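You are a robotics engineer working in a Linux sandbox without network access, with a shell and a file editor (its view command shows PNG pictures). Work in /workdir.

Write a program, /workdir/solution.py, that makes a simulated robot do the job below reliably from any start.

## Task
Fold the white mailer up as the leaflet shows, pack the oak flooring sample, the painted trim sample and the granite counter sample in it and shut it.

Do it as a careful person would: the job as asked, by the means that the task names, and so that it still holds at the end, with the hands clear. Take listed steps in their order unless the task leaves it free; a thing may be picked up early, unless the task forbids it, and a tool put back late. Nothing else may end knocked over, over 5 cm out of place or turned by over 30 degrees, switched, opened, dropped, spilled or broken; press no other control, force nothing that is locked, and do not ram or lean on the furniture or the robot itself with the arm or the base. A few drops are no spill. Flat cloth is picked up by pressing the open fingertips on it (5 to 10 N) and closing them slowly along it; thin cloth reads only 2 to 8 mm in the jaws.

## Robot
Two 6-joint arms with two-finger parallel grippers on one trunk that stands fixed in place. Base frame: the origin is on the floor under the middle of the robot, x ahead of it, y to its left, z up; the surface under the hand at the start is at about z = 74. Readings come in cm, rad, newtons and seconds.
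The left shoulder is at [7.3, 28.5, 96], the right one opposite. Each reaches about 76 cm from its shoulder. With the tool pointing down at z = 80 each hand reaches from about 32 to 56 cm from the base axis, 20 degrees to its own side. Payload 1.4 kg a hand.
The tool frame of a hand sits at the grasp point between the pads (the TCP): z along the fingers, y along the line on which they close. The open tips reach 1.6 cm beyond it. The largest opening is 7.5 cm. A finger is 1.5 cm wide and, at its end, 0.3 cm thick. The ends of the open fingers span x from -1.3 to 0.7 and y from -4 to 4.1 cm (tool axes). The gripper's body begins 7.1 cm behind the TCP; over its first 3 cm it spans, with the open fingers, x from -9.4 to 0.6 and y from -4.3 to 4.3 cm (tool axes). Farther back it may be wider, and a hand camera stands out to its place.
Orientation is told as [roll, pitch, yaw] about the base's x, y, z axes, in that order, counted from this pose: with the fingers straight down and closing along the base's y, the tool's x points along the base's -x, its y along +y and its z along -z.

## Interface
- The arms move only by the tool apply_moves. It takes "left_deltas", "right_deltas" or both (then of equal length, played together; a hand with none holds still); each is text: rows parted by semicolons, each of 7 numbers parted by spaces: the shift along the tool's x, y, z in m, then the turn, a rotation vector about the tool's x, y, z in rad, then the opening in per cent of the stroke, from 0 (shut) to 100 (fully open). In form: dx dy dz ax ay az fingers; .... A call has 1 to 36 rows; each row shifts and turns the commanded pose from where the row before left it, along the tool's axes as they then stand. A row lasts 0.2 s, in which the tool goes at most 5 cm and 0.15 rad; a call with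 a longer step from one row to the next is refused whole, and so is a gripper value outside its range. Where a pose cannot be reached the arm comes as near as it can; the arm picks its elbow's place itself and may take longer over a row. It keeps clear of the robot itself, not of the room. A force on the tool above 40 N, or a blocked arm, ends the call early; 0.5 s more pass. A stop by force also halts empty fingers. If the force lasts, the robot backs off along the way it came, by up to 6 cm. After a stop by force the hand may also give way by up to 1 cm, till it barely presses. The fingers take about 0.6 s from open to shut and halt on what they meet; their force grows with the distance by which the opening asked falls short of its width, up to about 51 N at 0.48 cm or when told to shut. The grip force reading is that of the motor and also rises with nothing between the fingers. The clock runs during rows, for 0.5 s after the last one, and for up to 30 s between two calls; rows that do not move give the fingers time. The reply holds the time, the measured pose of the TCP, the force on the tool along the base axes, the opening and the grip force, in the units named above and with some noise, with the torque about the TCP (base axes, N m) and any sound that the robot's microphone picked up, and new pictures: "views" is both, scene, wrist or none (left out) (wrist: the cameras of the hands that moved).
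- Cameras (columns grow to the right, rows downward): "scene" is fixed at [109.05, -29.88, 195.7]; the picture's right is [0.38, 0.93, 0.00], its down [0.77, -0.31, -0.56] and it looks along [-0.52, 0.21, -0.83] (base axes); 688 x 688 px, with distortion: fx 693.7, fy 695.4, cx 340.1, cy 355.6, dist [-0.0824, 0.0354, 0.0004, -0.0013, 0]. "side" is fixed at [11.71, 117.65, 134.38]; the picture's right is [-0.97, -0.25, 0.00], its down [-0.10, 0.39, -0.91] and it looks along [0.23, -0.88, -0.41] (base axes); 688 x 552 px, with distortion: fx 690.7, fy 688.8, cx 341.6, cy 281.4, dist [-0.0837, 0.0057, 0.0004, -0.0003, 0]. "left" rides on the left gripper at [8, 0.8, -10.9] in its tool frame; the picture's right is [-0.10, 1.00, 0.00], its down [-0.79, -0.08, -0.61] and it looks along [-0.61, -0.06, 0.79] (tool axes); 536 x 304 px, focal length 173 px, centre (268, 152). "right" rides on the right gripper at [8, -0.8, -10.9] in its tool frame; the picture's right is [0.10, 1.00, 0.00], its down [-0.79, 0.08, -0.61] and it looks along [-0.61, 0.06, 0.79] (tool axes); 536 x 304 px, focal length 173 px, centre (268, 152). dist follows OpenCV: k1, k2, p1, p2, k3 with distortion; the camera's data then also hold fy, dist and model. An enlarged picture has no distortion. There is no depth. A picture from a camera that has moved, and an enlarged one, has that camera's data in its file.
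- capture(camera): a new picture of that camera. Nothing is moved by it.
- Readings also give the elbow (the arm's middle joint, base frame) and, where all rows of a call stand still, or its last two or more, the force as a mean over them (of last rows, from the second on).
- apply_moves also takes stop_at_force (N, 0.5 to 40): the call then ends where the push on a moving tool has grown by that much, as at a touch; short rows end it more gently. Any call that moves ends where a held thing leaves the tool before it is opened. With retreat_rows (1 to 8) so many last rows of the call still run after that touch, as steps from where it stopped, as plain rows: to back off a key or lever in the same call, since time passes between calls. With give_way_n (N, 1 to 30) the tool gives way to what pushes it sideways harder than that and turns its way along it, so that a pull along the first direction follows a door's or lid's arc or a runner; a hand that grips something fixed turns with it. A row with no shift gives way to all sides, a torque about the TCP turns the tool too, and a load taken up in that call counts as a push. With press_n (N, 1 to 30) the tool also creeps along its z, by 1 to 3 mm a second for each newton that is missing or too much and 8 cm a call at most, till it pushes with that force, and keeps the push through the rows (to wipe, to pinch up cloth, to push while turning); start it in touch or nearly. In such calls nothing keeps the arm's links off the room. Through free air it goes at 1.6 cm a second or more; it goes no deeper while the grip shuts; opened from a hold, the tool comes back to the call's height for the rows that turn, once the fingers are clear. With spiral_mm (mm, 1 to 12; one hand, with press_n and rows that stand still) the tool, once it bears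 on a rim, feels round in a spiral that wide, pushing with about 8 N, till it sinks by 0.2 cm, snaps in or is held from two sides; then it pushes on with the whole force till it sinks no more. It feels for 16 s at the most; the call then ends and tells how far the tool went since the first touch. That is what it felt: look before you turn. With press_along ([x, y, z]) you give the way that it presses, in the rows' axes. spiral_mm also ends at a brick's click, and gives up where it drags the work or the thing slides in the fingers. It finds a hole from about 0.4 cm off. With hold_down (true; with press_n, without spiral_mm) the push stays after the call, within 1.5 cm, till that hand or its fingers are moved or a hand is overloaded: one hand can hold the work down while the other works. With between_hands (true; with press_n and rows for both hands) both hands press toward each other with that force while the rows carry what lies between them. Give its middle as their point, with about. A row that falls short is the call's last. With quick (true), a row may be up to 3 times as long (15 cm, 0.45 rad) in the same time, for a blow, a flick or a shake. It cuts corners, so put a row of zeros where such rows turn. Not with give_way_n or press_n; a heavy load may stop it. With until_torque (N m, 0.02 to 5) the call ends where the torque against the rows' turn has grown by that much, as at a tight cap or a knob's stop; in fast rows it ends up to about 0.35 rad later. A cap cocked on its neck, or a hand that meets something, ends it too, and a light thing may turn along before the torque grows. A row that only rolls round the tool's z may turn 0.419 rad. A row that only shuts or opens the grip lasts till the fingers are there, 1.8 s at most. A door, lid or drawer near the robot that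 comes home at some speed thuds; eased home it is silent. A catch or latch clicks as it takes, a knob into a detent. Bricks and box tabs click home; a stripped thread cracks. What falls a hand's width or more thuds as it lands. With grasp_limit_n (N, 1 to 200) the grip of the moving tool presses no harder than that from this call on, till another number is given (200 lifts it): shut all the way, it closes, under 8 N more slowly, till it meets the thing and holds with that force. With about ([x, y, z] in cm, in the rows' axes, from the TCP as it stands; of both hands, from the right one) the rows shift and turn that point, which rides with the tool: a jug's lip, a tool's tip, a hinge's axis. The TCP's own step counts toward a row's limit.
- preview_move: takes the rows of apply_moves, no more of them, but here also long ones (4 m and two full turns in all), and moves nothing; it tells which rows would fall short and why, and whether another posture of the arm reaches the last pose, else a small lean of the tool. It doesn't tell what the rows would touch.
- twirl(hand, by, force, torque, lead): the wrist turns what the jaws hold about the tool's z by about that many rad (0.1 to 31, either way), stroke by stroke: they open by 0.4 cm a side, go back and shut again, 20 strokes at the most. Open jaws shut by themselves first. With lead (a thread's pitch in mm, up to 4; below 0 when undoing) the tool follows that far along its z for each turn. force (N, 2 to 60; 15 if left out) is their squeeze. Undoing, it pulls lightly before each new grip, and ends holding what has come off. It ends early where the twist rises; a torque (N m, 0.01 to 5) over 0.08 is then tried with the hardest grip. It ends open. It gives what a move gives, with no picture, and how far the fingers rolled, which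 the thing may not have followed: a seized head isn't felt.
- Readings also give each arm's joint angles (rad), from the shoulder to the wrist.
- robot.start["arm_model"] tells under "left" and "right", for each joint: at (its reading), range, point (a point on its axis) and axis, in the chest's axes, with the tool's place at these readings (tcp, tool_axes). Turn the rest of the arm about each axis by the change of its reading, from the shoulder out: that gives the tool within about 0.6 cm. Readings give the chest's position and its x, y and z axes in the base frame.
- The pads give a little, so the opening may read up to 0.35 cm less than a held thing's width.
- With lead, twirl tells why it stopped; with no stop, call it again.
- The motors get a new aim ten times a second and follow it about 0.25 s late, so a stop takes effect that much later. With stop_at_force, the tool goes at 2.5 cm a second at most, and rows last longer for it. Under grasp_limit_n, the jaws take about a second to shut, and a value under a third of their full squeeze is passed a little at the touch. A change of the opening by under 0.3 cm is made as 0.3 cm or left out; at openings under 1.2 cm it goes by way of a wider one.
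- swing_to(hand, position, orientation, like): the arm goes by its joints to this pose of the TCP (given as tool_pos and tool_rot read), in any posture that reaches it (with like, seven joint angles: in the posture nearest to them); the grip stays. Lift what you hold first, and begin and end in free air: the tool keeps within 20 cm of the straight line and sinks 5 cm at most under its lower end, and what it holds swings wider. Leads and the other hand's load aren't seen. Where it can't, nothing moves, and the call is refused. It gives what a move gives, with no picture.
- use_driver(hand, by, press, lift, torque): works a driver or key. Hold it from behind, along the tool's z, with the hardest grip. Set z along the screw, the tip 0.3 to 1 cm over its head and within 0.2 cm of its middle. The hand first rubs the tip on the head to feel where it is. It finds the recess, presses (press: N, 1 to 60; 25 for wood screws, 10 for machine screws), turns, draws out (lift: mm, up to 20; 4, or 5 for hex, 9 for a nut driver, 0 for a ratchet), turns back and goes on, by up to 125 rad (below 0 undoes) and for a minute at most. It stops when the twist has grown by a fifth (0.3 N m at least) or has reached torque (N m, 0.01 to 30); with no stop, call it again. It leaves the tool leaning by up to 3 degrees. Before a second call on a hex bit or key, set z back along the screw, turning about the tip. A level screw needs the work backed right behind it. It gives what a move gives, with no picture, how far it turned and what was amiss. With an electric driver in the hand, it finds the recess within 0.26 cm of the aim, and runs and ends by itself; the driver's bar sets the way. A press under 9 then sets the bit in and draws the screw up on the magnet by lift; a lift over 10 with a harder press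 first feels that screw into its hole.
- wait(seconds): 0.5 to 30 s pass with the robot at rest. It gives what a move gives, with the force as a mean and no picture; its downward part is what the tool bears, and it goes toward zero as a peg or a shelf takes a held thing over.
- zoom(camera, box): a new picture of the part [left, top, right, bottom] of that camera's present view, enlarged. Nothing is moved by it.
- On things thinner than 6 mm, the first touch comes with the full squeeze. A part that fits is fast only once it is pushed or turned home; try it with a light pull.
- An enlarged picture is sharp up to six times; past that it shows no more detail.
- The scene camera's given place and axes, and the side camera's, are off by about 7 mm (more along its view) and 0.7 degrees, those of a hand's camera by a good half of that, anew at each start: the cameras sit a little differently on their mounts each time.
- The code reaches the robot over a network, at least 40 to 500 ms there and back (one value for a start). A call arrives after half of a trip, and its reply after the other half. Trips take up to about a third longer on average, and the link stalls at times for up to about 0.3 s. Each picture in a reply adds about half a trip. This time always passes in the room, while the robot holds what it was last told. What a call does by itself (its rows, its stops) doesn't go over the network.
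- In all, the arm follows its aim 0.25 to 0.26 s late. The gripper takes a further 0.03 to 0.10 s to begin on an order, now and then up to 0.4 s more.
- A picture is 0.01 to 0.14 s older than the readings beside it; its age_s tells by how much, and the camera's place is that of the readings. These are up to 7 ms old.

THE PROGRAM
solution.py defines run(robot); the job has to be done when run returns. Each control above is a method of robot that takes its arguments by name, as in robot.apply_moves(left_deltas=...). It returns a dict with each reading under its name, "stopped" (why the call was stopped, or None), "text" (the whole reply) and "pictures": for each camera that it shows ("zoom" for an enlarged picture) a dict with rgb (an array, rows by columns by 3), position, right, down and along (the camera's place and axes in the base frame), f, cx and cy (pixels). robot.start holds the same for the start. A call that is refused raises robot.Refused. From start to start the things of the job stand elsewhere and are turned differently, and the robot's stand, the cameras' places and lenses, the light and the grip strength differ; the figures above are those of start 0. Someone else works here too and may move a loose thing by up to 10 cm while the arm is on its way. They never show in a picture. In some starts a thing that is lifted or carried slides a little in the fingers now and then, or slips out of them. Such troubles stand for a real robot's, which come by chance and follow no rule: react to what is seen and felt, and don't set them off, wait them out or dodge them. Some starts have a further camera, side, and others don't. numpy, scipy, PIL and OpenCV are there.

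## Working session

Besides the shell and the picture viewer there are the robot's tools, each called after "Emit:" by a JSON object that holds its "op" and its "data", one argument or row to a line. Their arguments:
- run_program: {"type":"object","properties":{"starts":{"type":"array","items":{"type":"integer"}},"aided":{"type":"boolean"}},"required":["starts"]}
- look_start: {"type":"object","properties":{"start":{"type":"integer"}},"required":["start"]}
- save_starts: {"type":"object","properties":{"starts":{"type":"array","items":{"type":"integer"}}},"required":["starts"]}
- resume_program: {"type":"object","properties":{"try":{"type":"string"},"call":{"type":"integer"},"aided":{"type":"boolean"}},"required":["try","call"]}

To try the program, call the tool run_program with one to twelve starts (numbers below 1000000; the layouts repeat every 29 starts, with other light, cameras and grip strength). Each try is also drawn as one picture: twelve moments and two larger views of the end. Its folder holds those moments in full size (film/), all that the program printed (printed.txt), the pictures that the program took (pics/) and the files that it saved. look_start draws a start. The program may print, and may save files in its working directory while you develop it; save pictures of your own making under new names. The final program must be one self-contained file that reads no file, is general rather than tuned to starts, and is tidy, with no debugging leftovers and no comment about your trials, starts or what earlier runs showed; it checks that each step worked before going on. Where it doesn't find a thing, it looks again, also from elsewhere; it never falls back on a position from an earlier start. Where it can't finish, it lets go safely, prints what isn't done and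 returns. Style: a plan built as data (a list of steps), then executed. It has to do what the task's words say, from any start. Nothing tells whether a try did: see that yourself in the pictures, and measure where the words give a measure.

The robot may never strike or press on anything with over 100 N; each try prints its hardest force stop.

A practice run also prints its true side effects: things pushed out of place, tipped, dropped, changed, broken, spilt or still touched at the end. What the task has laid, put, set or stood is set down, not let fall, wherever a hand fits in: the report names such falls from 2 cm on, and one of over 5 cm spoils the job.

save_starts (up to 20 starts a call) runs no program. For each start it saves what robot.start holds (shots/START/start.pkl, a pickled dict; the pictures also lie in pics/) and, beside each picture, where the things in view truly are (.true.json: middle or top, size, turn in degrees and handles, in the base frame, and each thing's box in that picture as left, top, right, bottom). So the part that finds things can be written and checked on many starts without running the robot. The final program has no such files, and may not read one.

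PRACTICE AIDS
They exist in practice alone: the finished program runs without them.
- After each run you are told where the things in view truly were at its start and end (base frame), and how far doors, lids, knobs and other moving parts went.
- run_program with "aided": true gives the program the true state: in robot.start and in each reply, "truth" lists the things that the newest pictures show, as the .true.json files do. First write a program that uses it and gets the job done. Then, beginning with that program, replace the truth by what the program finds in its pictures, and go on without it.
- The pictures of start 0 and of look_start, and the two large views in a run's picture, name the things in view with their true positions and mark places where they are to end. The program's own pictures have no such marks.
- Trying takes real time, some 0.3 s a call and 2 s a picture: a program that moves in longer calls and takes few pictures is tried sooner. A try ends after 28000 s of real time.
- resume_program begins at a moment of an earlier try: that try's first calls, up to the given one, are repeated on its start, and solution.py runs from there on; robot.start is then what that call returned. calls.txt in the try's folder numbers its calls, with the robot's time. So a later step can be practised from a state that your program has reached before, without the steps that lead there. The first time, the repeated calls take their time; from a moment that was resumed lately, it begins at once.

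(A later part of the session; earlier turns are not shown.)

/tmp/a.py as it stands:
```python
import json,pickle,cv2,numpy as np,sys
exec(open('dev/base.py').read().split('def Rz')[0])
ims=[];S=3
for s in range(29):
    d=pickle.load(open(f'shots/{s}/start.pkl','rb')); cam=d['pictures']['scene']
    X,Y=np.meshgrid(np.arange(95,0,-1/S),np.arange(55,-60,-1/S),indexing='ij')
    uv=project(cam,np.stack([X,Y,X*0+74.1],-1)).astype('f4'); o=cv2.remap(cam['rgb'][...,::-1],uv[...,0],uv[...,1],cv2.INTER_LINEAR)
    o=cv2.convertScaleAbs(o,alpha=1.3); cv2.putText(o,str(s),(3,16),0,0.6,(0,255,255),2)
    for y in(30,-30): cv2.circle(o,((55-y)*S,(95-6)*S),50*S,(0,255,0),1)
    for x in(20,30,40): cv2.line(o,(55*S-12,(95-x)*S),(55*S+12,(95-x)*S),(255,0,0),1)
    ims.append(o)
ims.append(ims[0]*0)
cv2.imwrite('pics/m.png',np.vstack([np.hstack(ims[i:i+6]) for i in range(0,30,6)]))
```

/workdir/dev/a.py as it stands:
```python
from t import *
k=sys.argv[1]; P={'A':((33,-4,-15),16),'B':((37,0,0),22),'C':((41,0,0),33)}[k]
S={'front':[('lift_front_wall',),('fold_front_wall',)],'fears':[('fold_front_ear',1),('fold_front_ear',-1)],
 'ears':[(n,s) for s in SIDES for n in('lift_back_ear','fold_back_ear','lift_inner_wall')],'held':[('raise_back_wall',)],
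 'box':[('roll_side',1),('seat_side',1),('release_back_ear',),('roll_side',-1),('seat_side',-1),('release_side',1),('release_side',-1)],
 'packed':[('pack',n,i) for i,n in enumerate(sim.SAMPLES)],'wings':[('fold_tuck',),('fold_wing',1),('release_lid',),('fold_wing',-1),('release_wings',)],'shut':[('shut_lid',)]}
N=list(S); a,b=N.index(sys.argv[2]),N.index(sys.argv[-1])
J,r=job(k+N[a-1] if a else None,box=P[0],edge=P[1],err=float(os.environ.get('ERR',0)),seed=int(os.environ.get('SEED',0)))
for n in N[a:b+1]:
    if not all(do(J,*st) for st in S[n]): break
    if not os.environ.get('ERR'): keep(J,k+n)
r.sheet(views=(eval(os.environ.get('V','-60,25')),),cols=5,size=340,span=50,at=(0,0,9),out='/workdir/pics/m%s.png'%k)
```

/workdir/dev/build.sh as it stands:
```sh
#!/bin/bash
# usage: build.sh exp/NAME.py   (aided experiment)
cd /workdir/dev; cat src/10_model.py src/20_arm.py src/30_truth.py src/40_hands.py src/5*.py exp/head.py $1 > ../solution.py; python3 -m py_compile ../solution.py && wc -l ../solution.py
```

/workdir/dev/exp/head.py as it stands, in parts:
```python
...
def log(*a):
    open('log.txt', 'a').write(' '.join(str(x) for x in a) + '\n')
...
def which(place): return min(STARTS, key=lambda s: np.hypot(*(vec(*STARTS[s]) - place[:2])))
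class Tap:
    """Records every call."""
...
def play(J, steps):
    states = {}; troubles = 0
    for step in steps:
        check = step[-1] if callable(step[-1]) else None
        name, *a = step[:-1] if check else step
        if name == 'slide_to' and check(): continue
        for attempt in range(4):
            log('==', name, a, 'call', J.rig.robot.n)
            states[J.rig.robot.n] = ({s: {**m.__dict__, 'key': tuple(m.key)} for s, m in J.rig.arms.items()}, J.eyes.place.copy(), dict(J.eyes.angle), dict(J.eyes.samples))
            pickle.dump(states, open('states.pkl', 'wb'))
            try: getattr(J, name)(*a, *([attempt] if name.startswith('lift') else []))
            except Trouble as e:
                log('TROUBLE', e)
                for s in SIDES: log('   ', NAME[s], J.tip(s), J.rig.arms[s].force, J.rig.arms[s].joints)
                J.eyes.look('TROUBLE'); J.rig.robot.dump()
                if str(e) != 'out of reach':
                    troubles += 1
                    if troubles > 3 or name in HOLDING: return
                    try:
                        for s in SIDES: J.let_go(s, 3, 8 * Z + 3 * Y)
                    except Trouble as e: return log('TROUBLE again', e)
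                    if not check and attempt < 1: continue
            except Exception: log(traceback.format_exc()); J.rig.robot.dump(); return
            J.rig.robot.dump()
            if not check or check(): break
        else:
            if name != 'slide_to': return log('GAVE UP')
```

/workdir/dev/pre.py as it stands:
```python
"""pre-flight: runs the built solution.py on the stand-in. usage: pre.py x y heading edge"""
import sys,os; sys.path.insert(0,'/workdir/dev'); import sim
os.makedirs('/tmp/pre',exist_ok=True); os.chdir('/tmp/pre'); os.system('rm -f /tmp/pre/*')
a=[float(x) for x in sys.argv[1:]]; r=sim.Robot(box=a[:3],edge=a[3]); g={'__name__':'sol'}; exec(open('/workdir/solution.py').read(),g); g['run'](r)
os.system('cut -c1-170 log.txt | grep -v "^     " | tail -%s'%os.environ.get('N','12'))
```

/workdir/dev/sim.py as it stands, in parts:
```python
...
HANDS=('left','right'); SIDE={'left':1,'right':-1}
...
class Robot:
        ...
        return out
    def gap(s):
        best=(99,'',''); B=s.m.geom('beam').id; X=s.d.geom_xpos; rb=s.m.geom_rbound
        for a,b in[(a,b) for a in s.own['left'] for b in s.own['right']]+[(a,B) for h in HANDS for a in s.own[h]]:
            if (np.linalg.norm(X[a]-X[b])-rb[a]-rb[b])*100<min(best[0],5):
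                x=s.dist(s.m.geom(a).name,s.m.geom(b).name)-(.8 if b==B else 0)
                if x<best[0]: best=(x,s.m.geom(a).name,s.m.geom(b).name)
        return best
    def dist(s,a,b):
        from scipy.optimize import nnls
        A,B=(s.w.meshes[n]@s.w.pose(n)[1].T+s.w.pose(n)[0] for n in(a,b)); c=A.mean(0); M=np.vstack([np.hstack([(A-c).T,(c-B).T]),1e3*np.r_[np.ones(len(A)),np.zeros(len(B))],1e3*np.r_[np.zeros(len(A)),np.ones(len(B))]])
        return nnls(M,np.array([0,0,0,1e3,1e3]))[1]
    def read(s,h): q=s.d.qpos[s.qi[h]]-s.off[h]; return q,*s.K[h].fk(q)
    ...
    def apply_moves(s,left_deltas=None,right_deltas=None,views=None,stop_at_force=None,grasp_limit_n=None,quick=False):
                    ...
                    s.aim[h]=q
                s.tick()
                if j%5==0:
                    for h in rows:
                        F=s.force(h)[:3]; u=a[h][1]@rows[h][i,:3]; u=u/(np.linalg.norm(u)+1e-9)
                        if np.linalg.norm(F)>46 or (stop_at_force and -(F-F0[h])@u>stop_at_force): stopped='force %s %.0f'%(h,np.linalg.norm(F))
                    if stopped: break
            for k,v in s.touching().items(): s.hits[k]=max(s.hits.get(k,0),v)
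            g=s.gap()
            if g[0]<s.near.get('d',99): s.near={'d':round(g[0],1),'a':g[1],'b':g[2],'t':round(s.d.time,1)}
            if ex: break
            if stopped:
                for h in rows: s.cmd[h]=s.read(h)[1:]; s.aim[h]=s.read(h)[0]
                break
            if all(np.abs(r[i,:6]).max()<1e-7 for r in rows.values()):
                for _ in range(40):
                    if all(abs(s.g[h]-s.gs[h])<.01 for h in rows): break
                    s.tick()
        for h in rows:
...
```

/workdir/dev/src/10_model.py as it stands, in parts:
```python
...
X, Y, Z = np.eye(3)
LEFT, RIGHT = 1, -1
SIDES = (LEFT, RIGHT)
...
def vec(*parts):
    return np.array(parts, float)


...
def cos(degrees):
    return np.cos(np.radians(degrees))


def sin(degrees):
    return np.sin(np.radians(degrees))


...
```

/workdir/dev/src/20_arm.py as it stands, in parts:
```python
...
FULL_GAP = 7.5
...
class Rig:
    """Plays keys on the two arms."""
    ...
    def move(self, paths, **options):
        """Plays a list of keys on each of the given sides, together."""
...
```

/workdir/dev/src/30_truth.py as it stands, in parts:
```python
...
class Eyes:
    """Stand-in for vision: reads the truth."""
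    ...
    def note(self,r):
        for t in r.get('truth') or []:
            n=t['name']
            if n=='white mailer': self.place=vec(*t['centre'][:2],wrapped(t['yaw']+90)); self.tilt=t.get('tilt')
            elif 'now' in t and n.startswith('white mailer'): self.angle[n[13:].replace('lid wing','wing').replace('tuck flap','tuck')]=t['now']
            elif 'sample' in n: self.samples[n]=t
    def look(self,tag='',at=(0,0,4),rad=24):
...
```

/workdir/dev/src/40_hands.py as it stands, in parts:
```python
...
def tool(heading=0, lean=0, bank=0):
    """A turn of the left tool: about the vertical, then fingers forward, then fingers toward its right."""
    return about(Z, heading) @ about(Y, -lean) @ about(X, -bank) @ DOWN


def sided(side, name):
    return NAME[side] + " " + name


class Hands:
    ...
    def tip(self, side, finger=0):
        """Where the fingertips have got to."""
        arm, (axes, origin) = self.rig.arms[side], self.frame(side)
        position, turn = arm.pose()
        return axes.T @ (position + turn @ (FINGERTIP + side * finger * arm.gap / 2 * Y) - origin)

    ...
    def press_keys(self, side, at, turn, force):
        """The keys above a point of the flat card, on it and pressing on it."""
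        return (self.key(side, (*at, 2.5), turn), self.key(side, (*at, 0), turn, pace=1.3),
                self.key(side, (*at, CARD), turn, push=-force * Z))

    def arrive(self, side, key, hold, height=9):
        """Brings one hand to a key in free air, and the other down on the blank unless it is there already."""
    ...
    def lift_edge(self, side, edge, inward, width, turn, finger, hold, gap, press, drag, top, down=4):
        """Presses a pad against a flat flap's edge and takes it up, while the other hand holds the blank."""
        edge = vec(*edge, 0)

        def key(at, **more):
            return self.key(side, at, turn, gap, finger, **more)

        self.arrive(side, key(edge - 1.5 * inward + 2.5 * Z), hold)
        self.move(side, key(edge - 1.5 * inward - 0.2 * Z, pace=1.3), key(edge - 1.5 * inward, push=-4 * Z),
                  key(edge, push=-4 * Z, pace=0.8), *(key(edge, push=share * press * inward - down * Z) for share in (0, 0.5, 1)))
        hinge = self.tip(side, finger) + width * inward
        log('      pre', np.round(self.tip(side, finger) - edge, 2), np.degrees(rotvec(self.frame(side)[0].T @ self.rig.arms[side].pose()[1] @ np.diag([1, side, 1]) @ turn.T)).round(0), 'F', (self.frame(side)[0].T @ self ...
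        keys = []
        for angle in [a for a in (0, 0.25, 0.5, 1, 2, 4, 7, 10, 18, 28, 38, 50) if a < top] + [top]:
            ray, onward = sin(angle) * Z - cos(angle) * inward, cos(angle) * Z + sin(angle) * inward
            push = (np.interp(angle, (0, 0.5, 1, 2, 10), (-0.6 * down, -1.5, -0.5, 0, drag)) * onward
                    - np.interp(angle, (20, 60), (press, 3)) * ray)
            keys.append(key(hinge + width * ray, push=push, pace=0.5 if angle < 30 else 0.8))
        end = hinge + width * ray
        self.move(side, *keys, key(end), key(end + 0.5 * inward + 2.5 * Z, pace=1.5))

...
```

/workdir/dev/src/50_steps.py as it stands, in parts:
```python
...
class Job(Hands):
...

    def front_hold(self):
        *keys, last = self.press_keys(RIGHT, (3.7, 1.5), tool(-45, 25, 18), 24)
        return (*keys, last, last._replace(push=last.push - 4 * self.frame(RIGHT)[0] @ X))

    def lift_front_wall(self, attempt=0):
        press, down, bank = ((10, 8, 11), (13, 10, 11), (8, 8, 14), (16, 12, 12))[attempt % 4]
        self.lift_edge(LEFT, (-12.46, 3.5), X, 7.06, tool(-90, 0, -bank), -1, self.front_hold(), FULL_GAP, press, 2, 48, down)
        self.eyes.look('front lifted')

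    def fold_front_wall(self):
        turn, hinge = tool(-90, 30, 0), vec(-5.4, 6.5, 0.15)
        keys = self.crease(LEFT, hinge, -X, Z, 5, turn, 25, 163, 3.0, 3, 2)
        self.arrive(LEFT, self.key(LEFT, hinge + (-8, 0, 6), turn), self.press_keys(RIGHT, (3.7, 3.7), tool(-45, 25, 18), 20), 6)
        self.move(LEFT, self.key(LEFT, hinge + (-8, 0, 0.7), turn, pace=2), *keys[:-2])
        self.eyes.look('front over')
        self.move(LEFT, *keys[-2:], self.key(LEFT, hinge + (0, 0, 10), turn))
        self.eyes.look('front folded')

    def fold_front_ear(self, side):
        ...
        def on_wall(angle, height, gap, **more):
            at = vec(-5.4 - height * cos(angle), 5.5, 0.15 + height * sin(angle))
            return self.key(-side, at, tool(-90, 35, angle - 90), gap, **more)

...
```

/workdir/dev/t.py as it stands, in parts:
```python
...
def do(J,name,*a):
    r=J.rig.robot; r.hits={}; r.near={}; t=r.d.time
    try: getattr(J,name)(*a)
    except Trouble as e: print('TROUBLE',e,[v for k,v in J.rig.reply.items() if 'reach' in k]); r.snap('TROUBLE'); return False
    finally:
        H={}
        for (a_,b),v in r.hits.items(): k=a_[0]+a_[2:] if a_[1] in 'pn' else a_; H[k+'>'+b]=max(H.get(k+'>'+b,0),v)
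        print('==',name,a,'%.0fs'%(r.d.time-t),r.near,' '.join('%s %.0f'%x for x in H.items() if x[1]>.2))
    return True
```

```bash
cd /workdir/dev; python3 - <<'E'
s=open('sim.py').read()
s=s.replace("""    def gap(s):
        best=(99,'',''); B=s.m.geom('beam').id; X=s.d.geom_xpos; rb=s.m.geom_rbound
        for a,b in[(a,b) for a in s.own['left'] for b in s.own['right']]+[(a,B) for h in HANDS for a in s.own[h]]:
            if (np.linalg.norm(X[a]-X[b])-rb[a]-rb[b])*100<min(best[0],5):
                x=s.dist(s.m.geom(a).name,s.m.geom(b).name)-(.8 if b==B else 0)
                if x<best[0]: best=(x,s.m.geom(a).name,s.m.geom(b).name)
        return best
""","""    def gap(s,moving=HANDS):
        '''smallest gaps: hand-hand, hand-elbow, hand-beam; a moving arm at its commanded pose, the other as it stands'''
        best={'hh':(6,'',''),'el':(16,'',''),'beam':(6,'','')}; B=s.m.geom('beam').id; X=s.d.geom_xpos; rb=s.m.geom_rbound; q0=s.d.qpos.copy()
        for h in (*moving,None):
            s.d.qpos[:]=q0
            if h: s.d.qpos[s.qi[h]]=s.aim[h]
            mujoco.mj_kinematics(s.m,s.d)
            P=[('hh',a,b) for a in s.own['left'] for b in s.own['right']]+[('beam',a,B) for k in HANDS for a in s.own[k]]+[('el',a,s.m.geom(o+n).id) for k,o in zip(HANDS,'rl') for a in s.own[k] for n in('up','elb') if s.m.geom(a).name[1:]!='fore']
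            for lo,k,a,b in sorted((((X[a][0]-rb[a])*100-13 if b==B else (np.linalg.norm(X[a]-X[b])-rb[a]-rb[b])*100),k,a,b) for k,a,b in P):
                if lo<best[k][0]:
                    x=s.dist(s.m.geom(a).name,s.m.geom(b).name)
                    if x<best[k][0]: best[k]=(float(round(x,1)),s.m.geom(a).name,s.m.geom(b).name)
        return best
""")
s=s.replace("""            g=s.gap()
            if g[0]<s.near.get('d',99): s.near={'d':round(g[0],1),'a':g[1],'b':g[2],'t':round(s.d.time,1)}
""","""            for k,g in (s.gap(tuple(rows)) if os.environ.get('GAP','1')=='1' else {}).items():
                if g[1] and g[0]<s.near.get(k,(99,))[0]: s.near[k]=(*g,round(s.d.time,1))
""")
open('sim.py','w').write(s)
s=open('t.py').read()
s=s.replace("r.near,' '.join(","' '.join('%s:%s/%s/%s@%s'%(k,*v) for k,v in r.near.items()),'|',' '.join(")
open('t.py','w').write(s)
s=open('src/50_steps.py').read()
a=s.index("    def front_hold"); b=s.index("    def fold_front_wall")
s=s[:a]+'''    def front_hold(self):
        return self.press_keys(RIGHT, (4.2, 1.5), tool(-20, 5, 28), 22)

    def lift_front_wall(self, overhang, attempt=0):
        press, down, bank, lean = (6, 6, 11, 15) if overhang else ((8, 8, 11, 12), (10, 10, 11, 0), (8, 8, 14, 20), (12, 12, 12, 12))[attempt % 4]
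        self.lift_edge(LEFT, (-12.46, 4), X, 7.06, tool(-90, lean, -bank), -1, self.front_hold(), FULL_GAP, press, 2, 48, down)
        self.eyes.look('front lifted')

'''+s[b:]
s=s.replace("self.press_keys(RIGHT, (3.7, 3.7), tool(-45, 25, 18), 20), 6)","self.press_keys(RIGHT, (4.2, 4), tool(-20, 5, 28), 20), 6)")
open('src/50_steps.py','w').write(s)
s=open('a.py').read()
s=s.replace("('lift_front_wall',)","('lift_front_wall',k=='C')").replace("'A':((33,-4,-15),16),'B':((37,0,0),22),'C':((41,0,0),33)","'A':((34.5,-5,-15),16),'B':((37,-2,0),21),'C':((41,-1,0),31.3)")
open('a.py','w').write(s)
E
export QUIET=x; (time python3 a.py B front shut) 2>&1 | cut -c1-220 | grep -v "^      pre"
```

```text
-1 front lifted t14 [37.3 -1.9 -1.5] tilt 0 fw=19
== lift_front_wall (False,) 14s beam:3.7/lw2/beam@7.5 hh:4.5/lpweb/rrail@10.9 el:15.1/lw1/relb@13.3 | rblade>floor 25 lblade>table 12 lpad>front 7
-1 front over   t27 [37.3 -1.8 -2. ] tilt 0 fw=153 lfe=-2 rfe=-2
-1 front folded t29 [37.3 -1.8 -2. ] tilt 0 fw=86 lfe=-0 rfe=-0
== fold_front_wall () 15s el:14.4/lw1/relb@14.5 beam:4.4/lw2/beam@19.4 | rblade>floor 23 lblade>front 10
-1 wall held    t36 [37.8 -2.1 -5.1] tilt 0 fw=84
-1 front ear    t42 [37.9 -2.3 -6. ] tilt 0 lfe=85
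-1 released     t45 [37.9 -2.3 -6. ] tilt 0 fw=86
== fold_front_ear (1,) 16s hh:3.8/lnweb/rnweb@38.6 | rblade>floor 21 rpad>front 31 lblade>fearL 4 tuck>leaflet 2
-1 wall held    t50 [38.3 -2.2 -3.2] tilt 0 fw=84
-1 front ear    t56 [38.4 -2.1 -2.7] tilt 0 rfe=83
-1 released     t58 [38.4 -2.1 -2.7] tilt 0 fw=86
== fold_front_ear (-1,) 13s hh:3.8/lpbase/rpweb@51.9 | lpad>front 32 tuck>leaflet 2 rblade>fearR 4
-1 ear lifted   t72 [38.4 -2.2 -2.7] tilt 0 lbe=30
== lift_back_ear (1,) 14s hh:5.5/lnbase/rrail@68.0 | rblade>floor 24 lblade>table 5 lpad>bearL 8 tuck>leaflet 1
-1 ear folded   t80 [38.4 -2.2 -2.7] tilt 0 lbe=85
== fold_back_ear (1,) 8s  | rblade>floor 24 tuck>leaflet 3 lblade>bearL 2
-1 inner lifted t90 [38.4 -2.2 -2.7] tilt 0 lwt=9 liw=21
== lift_inner_wall (1,) 10s  | rblade>floor 24 lblade>table 7 lpad>innerL 8
-1 ear lifted   t104 [38.4 -2.2 -2.6] tilt 0 rbe=28
== lift_back_ear (-1,) 13s hh:4.6/lrail/rrail@92.3 | rblade>floor 21 tuck>leaflet 1 lblade>floor 23 rblade>table 6 rpad>bearR 8
-1 ear folded   t112 [38.4 -2.2 -2.6] tilt 0 rbe=86
== fold_back_ear (-1,) 8s  | lblade>floor 23 tuck>leaflet 2 rblade>bearR 2
-1 inner lifted t122 [38.4 -2.1 -2.6] tilt 0 rwt=9 riw=21
== lift_inner_wall (-1,) 10s  | lblade>floor 23 rblade>table 9 rpad>innerR 8
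-1 over ear     t129 [38.4 -2.1 -2.7] tilt 0 
-1 back half    t134 [38.4 -2.1 -2.6] tilt 0 bw=41 lbe=90
-1 over ear     t137 [38.4 -2.1 -2.7] tilt 0 
-1 both         t140 [38.4 -2.1 -2.7] tilt 0 rbe=90
-1 left off     t142 [38.4 -2.1 -2.6] tilt 0 lbe=85
-1 back held    t145 [39.  -1.8 -7.1] tilt 0 bw=88 lid=-6 rbe=86
== raise_back_wall () 23s  | lblade>floor 23 rblade>outerR 19 lpad>bearL 4 rpad>bearR 6 lblade>lid 1
-1 outer up     t156 [39.1 -1.8 -7.4] tilt 0 lfe=88 lbe=88 low=83 lwt=15 liw=32
-1 inner down   t159 [39.1 -1.8 -7.7] tilt 0 low=88 lwt=84 liw=58
-1 pinched      t161 [39.1 -1.7 -7.8] tilt 0 lfe=90 low=90 lwt=90 liw=90
== roll_side (1,) 16s  | lblade>lid 1 lbase>tuck 1 rpad>bearR 5 lblade>innerL 3 lpad>innerL 8 lpad>outerL 8
-1 pushed       t163 [39.2 -1.8 -8.1] tilt 0 lbe=90
== seat_side (1,) 3s  | lpad>outerL 12 lpad>innerL 8 rpad>bearR 5 lrail>topL 15
-1 ear let go   t167 [39.2 -1.7 -8.3] tilt 0 bw=85
== release_back_ear () 2s  | lpad>outerL 8 lpad>innerL 9 rpad>bearR 5
-1 outer up     t178 [39.1 -1.6 -8.4] tilt 0 rfe=89 rbe=88 row=85 rwt=15 riw=31
-1 inner down   t181 [39.1 -1.6 -8.4] tilt 0 row=88 rwt=84 riw=58
-1 pinched      t183 [39.1 -1.6 -8.4] tilt 0 rbe=90 row=90 rwt=90 riw=90
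== roll_side (-1,) 16s  | lpad>outerL 9 lpad>innerL 9 rblade>innerR 2 lrail>topL 5 rpad>innerR 18 rpad>outerR 14
-1 pushed       t185 [39.2 -1.6 -8.1] tilt 0 rfe=90
== seat_side (-1,) 3s  | lrail>topL 17 lpad>outerL 10 lpad>innerL 9 rpad>innerR 8 rpad>outerR 10 rrail>topR 15
-1 side let go  t189 [39.1 -1.6 -7.8] tilt 0 
== release_side (1,) 2s  | lrail>topL 4 lpad>outerL 8 lpad>innerL 8 rpad>innerR 9 rpad>outerR 8
-1 side let go  t191 [39.1 -1.6 -7.8] tilt 0 
== release_side (-1,) 2s  | rpad>innerR 8 rpad>outerR 8 rrail>topR 1
      oak flooring sample 1 [ 48.  36. 120.] 25 0.225
-1 gripped      t197 [39.1 -1.6 -7.8] tilt 0 
-1 over box     t204 [39.1 -1.6 -7.8] tilt 0 
-1 set down     t207 [39.1 -1.6 -7.7] tilt 0 
-1 packed       t212 [39.1 -1.6 -7.7] tilt 0 
== pack ('oak flooring sample', 0) 21s  | lpad>oak 35
      painted trim sample -1 [ 52. -35. 190.] 25 0.225
-1 gripped      t219 [39.1 -1.6 -7.7] tilt 0 
-1 over box     t227 [39.1 -1.6 -7.7] tilt 0 
-1 set down     t230 [39.1 -1.6 -7.7] tilt 0 
-1 packed       t235 [39.1 -1.6 -7.7] tilt 0 
== pack ('painted trim sample', 1) 23s  | rpad>painted 35
      granite counter sample -1 [ 38. -38. -80.] 25 0.225
-1 gripped      t241 [39.1 -1.6 -7.7] tilt 0 
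-1 over box     t246 [39.1 -1.6 -7.7] tilt 0 
-1 set down     t249 [39.1 -1.6 -7.7] tilt 0 
-1 packed       t254 [39.1 -1.6 -7.7] tilt 0 
== pack ('granite counter sample', 2) 19s  | rpad>granite 36
-1 lid held     t261 [39.2 -1.5 -8.6] tilt 0 lid=5
-1 tuck over    t267 [39.2 -1.4 -8.8] tilt 0 tuck=136
-1 tuck folded  t271 [39.2 -1.4 -8.9] tilt 0 tuck=73
== fold_tuck () 17s  | rpad>lid 31 rpad>wingR 29 lblade>tuck 6 rblade>tuck 3
-1 wing swept   t275 [39.1 -1.4 -9. ] tilt 0 lw=126
-1 wing pinched t277 [39.  -1.5 -8. ] tilt 0 lw=172
== fold_wing (1,) 6s  | rpad>lid 27 rpad>wingR 28 lblade>wingL 2 lpad>wingL 15 lpad>lid 11
-1 lid let go   t280 [38.6 -2.1 -7.3] tilt 0 
== release_lid () 4s  | lpad>lid 15 lpad>wingL 16 rpad>lid 23 rpad>wingR 27
-1 wing swept   t284 [38.2 -2.2 -7.4] tilt 0 rw=131
-1 wing pinched t286 [38.2 -1.9 -9.3] tilt 0 rw=172
== fold_wing (-1,) 6s  | lpad>lid 15 lpad>wingL 17 rblade>wingR 2 rpad>wingR 14 rpad>lid 11
-1 wings let go t290 [38.3 -1.8 -9.9] tilt 0 lid=1 lw=103 rw=96
== release_wings () 4s  | rpad>wingR 2
-1 by lid       t293 [38.3 -1.8 -9.9] tilt 0 
-1 lid 47       t297 [38.1 -1.9 -9. ] tilt 0 lid=45 tuck=113
-1 lid 63       t299 [ 38.5  -1.9 -11.3] tilt 0 lid=69 tuck=100
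-1 lid down     t304 [ 38.5  -1.8 -11.2] tilt 0 fw=85 bw=89 lid=93 tuck=86
-1 lid let go   t306 [ 38.5  -1.8 -11.2] tilt 0 bw=85 lid=52 tuck=73
-1 end          t309 [ 38.5  -1.8 -11.2] tilt 0 
== shut_lid () 19s  | lpad>lid 13 lpad>tuck 11 lblade>lid 6

real	0m46.339s
user	0m46.224s
sys	0m0.172s
```

```bash
cd /workdir/dev; sed -i 's/at = vec(-5.4 - height \* cos(angle), 5.5, 0.15/at = vec(-5.4 - height * cos(angle), 6.3, 0.15/' src/50_steps.py; sed -i 's/if troubles > 3 or/if troubles > 5 or/' exp/head.py
cat > exp/e17.py <<'E'
def trial(J, press, down, bank, lean):
    turn, edge = tool(-90, lean, -bank), vec(-12.46, 4, 0)
    def key(at, **more): return J.key(LEFT, at, turn, 7.5, -1, **more)
    def state(): J.eyes.note(J.rig.reply); return 'a %.1f tip %s' % (J.eyes.angle['front wall'], np.round(J.tip(LEFT, -1) - edge, 2))
    J.arrive(LEFT, key(edge - 1.5 * X + 2.5 * Z), J.front_hold(), 2.5 if J.rig.arms[RIGHT].key.push.any() else 9)
    J.move(LEFT, key(edge - 1.5 * X - .2 * Z, pace=1.3), key(edge - 1.5 * X, push=-4 * Z), key(edge, push=-4 * Z, pace=.8), *(key(edge, push=s * press * X - down * Z) for s in (0, .5, 1)))
    pre = state(); hinge = J.tip(LEFT, -1) + 7.06 * X
    def at(a):
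        ray, onward = sin(a) * Z - cos(a) * X, cos(a) * Z + sin(a) * X
        return key(hinge + 7.06 * ray, push=np.interp(a, (0, .5, 1, 2, 10), (-.6 * down, -1.5, -.5, 0, 2)) * onward - press * ray, pace=.5)
    J.move(LEFT, *map(at, (0, .25, .5, 1, 2, 4, 6.5)))
    log('   TRIAL', press, down, bank, lean, pre, '|', state(), J.eyes.place)
    J.move(LEFT, key(edge + .3 * Z), key(edge - 1.5 * X + 2.5 * Z))
def run(robot):
    rig = Rig(Tap(robot)); J = Job(rig, Eyes(rig)); s = which(J.eyes.place); log('start', s, J.eyes.place); A = J.eyes.angle
    goal = vec(*{24: (36, 1, -1), 25: (36, 1, -3), 7: (37.5, -4, -5), 9: (40, -2, 3), 4: (37.5, -6, -12), 17: (42.5, -3, 0)}[s])
    J.trial = lambda *a: trial(J, *a)
    plan = [('slide_to', goal, lambda: np.linalg.norm((J.eyes.place - goal) * [1, .5, .2]) < 1.0)]
    if s in (7, 4): plan += [('trial', *v) for v in ((8, 8, 11, 12), (6, 8, 11, 12), (8, 8, 7, 12), (8, 8, 11, 24), (8, 8, 11, 0))]
    plan += [('lift_front_wall', s in (24, 25, 9), lambda: A['front wall'] > 12), ('fold_front_wall',), ('fold_front_ear', 1), ('fold_front_ear', -1)]
    if s == 17: goal = vec(38, -2, 0)
    plan += [('slide_to', goal, lambda: np.linalg.norm((J.eyes.place - goal) * [1, .6, .25]) < 2)]
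    for d in SIDES:
        plan += [('lift_back_ear', d, lambda d=d: A[sided(d, 'back ear')] > 14), ('fold_back_ear', d), ('lift_inner_wall', d, lambda d=d: A[sided(d, 'inner wall')] > 12)]
    plan += [('raise_back_wall',), ('roll_side', 1), ('seat_side', 1), ('release_back_ear',), ('roll_side', -1), ('seat_side', -1), ('release_side', 1), ('release_side', -1)]
    play(J, plan)
E
sed -i 's/    if s == 17: goal = vec(38, -2, 0)\n//' exp/e17.py
python3 - <<'E'
s=open('/workdir/dev/exp/e17.py').read()
s=s.replace("""    if s == 17: goal = vec(38, -2, 0)
    plan += [('slide_to', goal, lambda: np.linalg.norm((J.eyes.place - goal) * [1, .6, .25]) < 2)]""","""    work = vec(38, -2, 0) if s == 17 else goal
    plan += [('slide_to', work, lambda: np.linalg.norm((J.eyes.place - work) * [1, .6, .25]) < 2)]""")
open('/workdir/dev/exp/e17.py','w').write(s)
E
./build.sh exp/e17.py; export GAP=0; for a in "36.2 -7.3 -8 21" "42.9 -3.2 2 26.3" "41 3.7 -1 26.3"; do N=100 python3 pre.py $a > /tmp/o.txt; grep -E "Traceback|IK|TROUB|TRIAL|front lifted|front folded|GAVE" /tmp/pre/log.txt | cut -c1-150 | head -14; tail -1 /tmp/o.txt; done
```

```text
750 ../solution.py
   TRIAL 8 8 11 12 a -0.1 tip [-0.05  0.19  0.16] | a 5.6 tip [0.04 0.2  0.91] [37.96 -3.81 -5.33]
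   TRIAL 6 8 11 12 a -0.1 tip [-1.57  0.06  0.16] | a 7.5 tip [ 0.06 -0.06  1.16] [37.97 -3.81 -5.39]
   TRIAL 8 8 7 12 a -0.1 tip [-0.11  0.17  0.15] | a 6.2 tip [0.04 0.18 0.94] [38.09 -3.77 -5.98]
   TRIAL 8 8 11 24 a -0.0 tip [-1.44  0.05  0.26] | a 7.7 tip [0.05 0.17 1.25] [38.13 -3.77 -6.18]
   TRIAL 8 8 11 0 a -0.1 tip [0.   0.09 0.06] | a 6.1 tip [0.03 0.1  0.82] [38.16 -3.77 -6.23]
1 front lifted t60 [38.2 -3.8 -6.2] tilt 0 fw=20 
3 front folded t75 [38.2 -3.8 -6.2] tilt 0 fw=86 
32 side let go  t241 [ 39.   -3.2 -10.9] tilt 0  
0 front lifted t14 [43.3 -3.  -0.1] tilt 0 fw=18 
2 front folded t29 [43.3 -3.  -0.5] tilt 0 fw=86 
32 side let go  t202 [38.3 -1.5 -5.6] tilt 0  
1 front lifted t22 [35.6  1.2 -1.3] tilt 0 fw=22 
3 front folded t37 [35.6  1.2 -1.6] tilt 0 fw=86 lfe=-0 rfe=-0 
32 side let go  t204 [37.9  1.6 -7.1] tilt 0  
```

```bash
cd /workdir/dev; python3 - <<'E'
s=open('src/40_hands.py').read()
s=s.replace("""key(edge - 1.5 * inward, push=-4 * Z),
                  key(edge, push=-4 * Z, pace=0.8), *(key(edge, push=share * press * inward - down * Z) for share in (0, 0.5, 1)))
        hinge = self.tip(side, finger) + width * inward""","""key(edge - 1.5 * inward, push=-3 * Z),
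                  key(edge, push=2 * inward - 4 * Z, pace=0.8), key(edge, push=4 * inward - (2 + down / 2) * Z),
                  *[key(edge, push=press * inward - down * Z)] * 2)
        touch = self.tip(side, finger)
        hinge = touch + (width + max(0, (edge - touch) @ inward - 0.3)) * inward""")
open('src/40_hands.py','w').write(s)
s=open('exp/e17.py').read()
s=s.replace("key(edge - 1.5 * X, push=-4 * Z), key(edge, push=-4 * Z, pace=.8), *(key(edge, push=s * press * X - down * Z) for s in (0, .5, 1)))","key(edge - 1.5 * X, push=-3 * Z), key(edge, push=2 * X - 4 * Z, pace=.8), key(edge, push=4 * X - (2 + down / 2) * Z), *[key(edge, push=press * X - down * Z)] * 2)")
s=s.replace("hinge = J.tip(LEFT, -1) + 7.06 * X","hinge = J.tip(LEFT, -1); hinge[0] = max(hinge[0], edge[0] - .3) + 7.06")
open('exp/e17.py','w').write(s)
E
./build.sh exp/e17.py; export GAP=0; for a in "36.2 -7.3 -8 21" ; do N=100 python3 pre.py $a > /tmp/o.txt; grep -E "Traceback|IK|TROUB|TRIAL|front lifted|front folded|GAVE" /tmp/pre/log.txt | cut -c1-150 | head -14; tail -1 /tmp/o.txt; done
```

```text
752 ../solution.py
   TRIAL 8 8 11 12 a -0.2 tip [0.   0.19 0.16] | a 5.5 tip [0.04 0.2  0.9 ] [37.96 -3.81 -5.36]
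   TRIAL 6 8 11 12 a -0.2 tip [-1.58  0.03  0.16] | a 6.0 tip [0.04 0.02 0.95] [38.01 -3.81 -5.55]
   TRIAL 8 8 7 12 a -0.2 tip [0.   0.18 0.15] | a 6.0 tip [0.04 0.18 0.91] [38.15 -3.75 -6.33]
   TRIAL 8 8 11 24 a -0.2 tip [-1.31  0.1   0.27] | a 6.3 tip [0.04 0.21 1.08] [38.15 -3.75 -6.33]
   TRIAL 8 8 11 0 a -0.2 tip [-0.    0.12  0.05] | a 6.0 tip [0.03 0.12 0.82] [38.16 -3.75 -6.33]
1 front lifted t59 [38.2 -3.7 -6.3] tilt 0 fw=20 
3 front folded t74 [38.2 -3.7 -6.3] tilt 0 fw=86 
32 side let go  t240 [ 39.   -3.2 -11. ] tilt 0  
```

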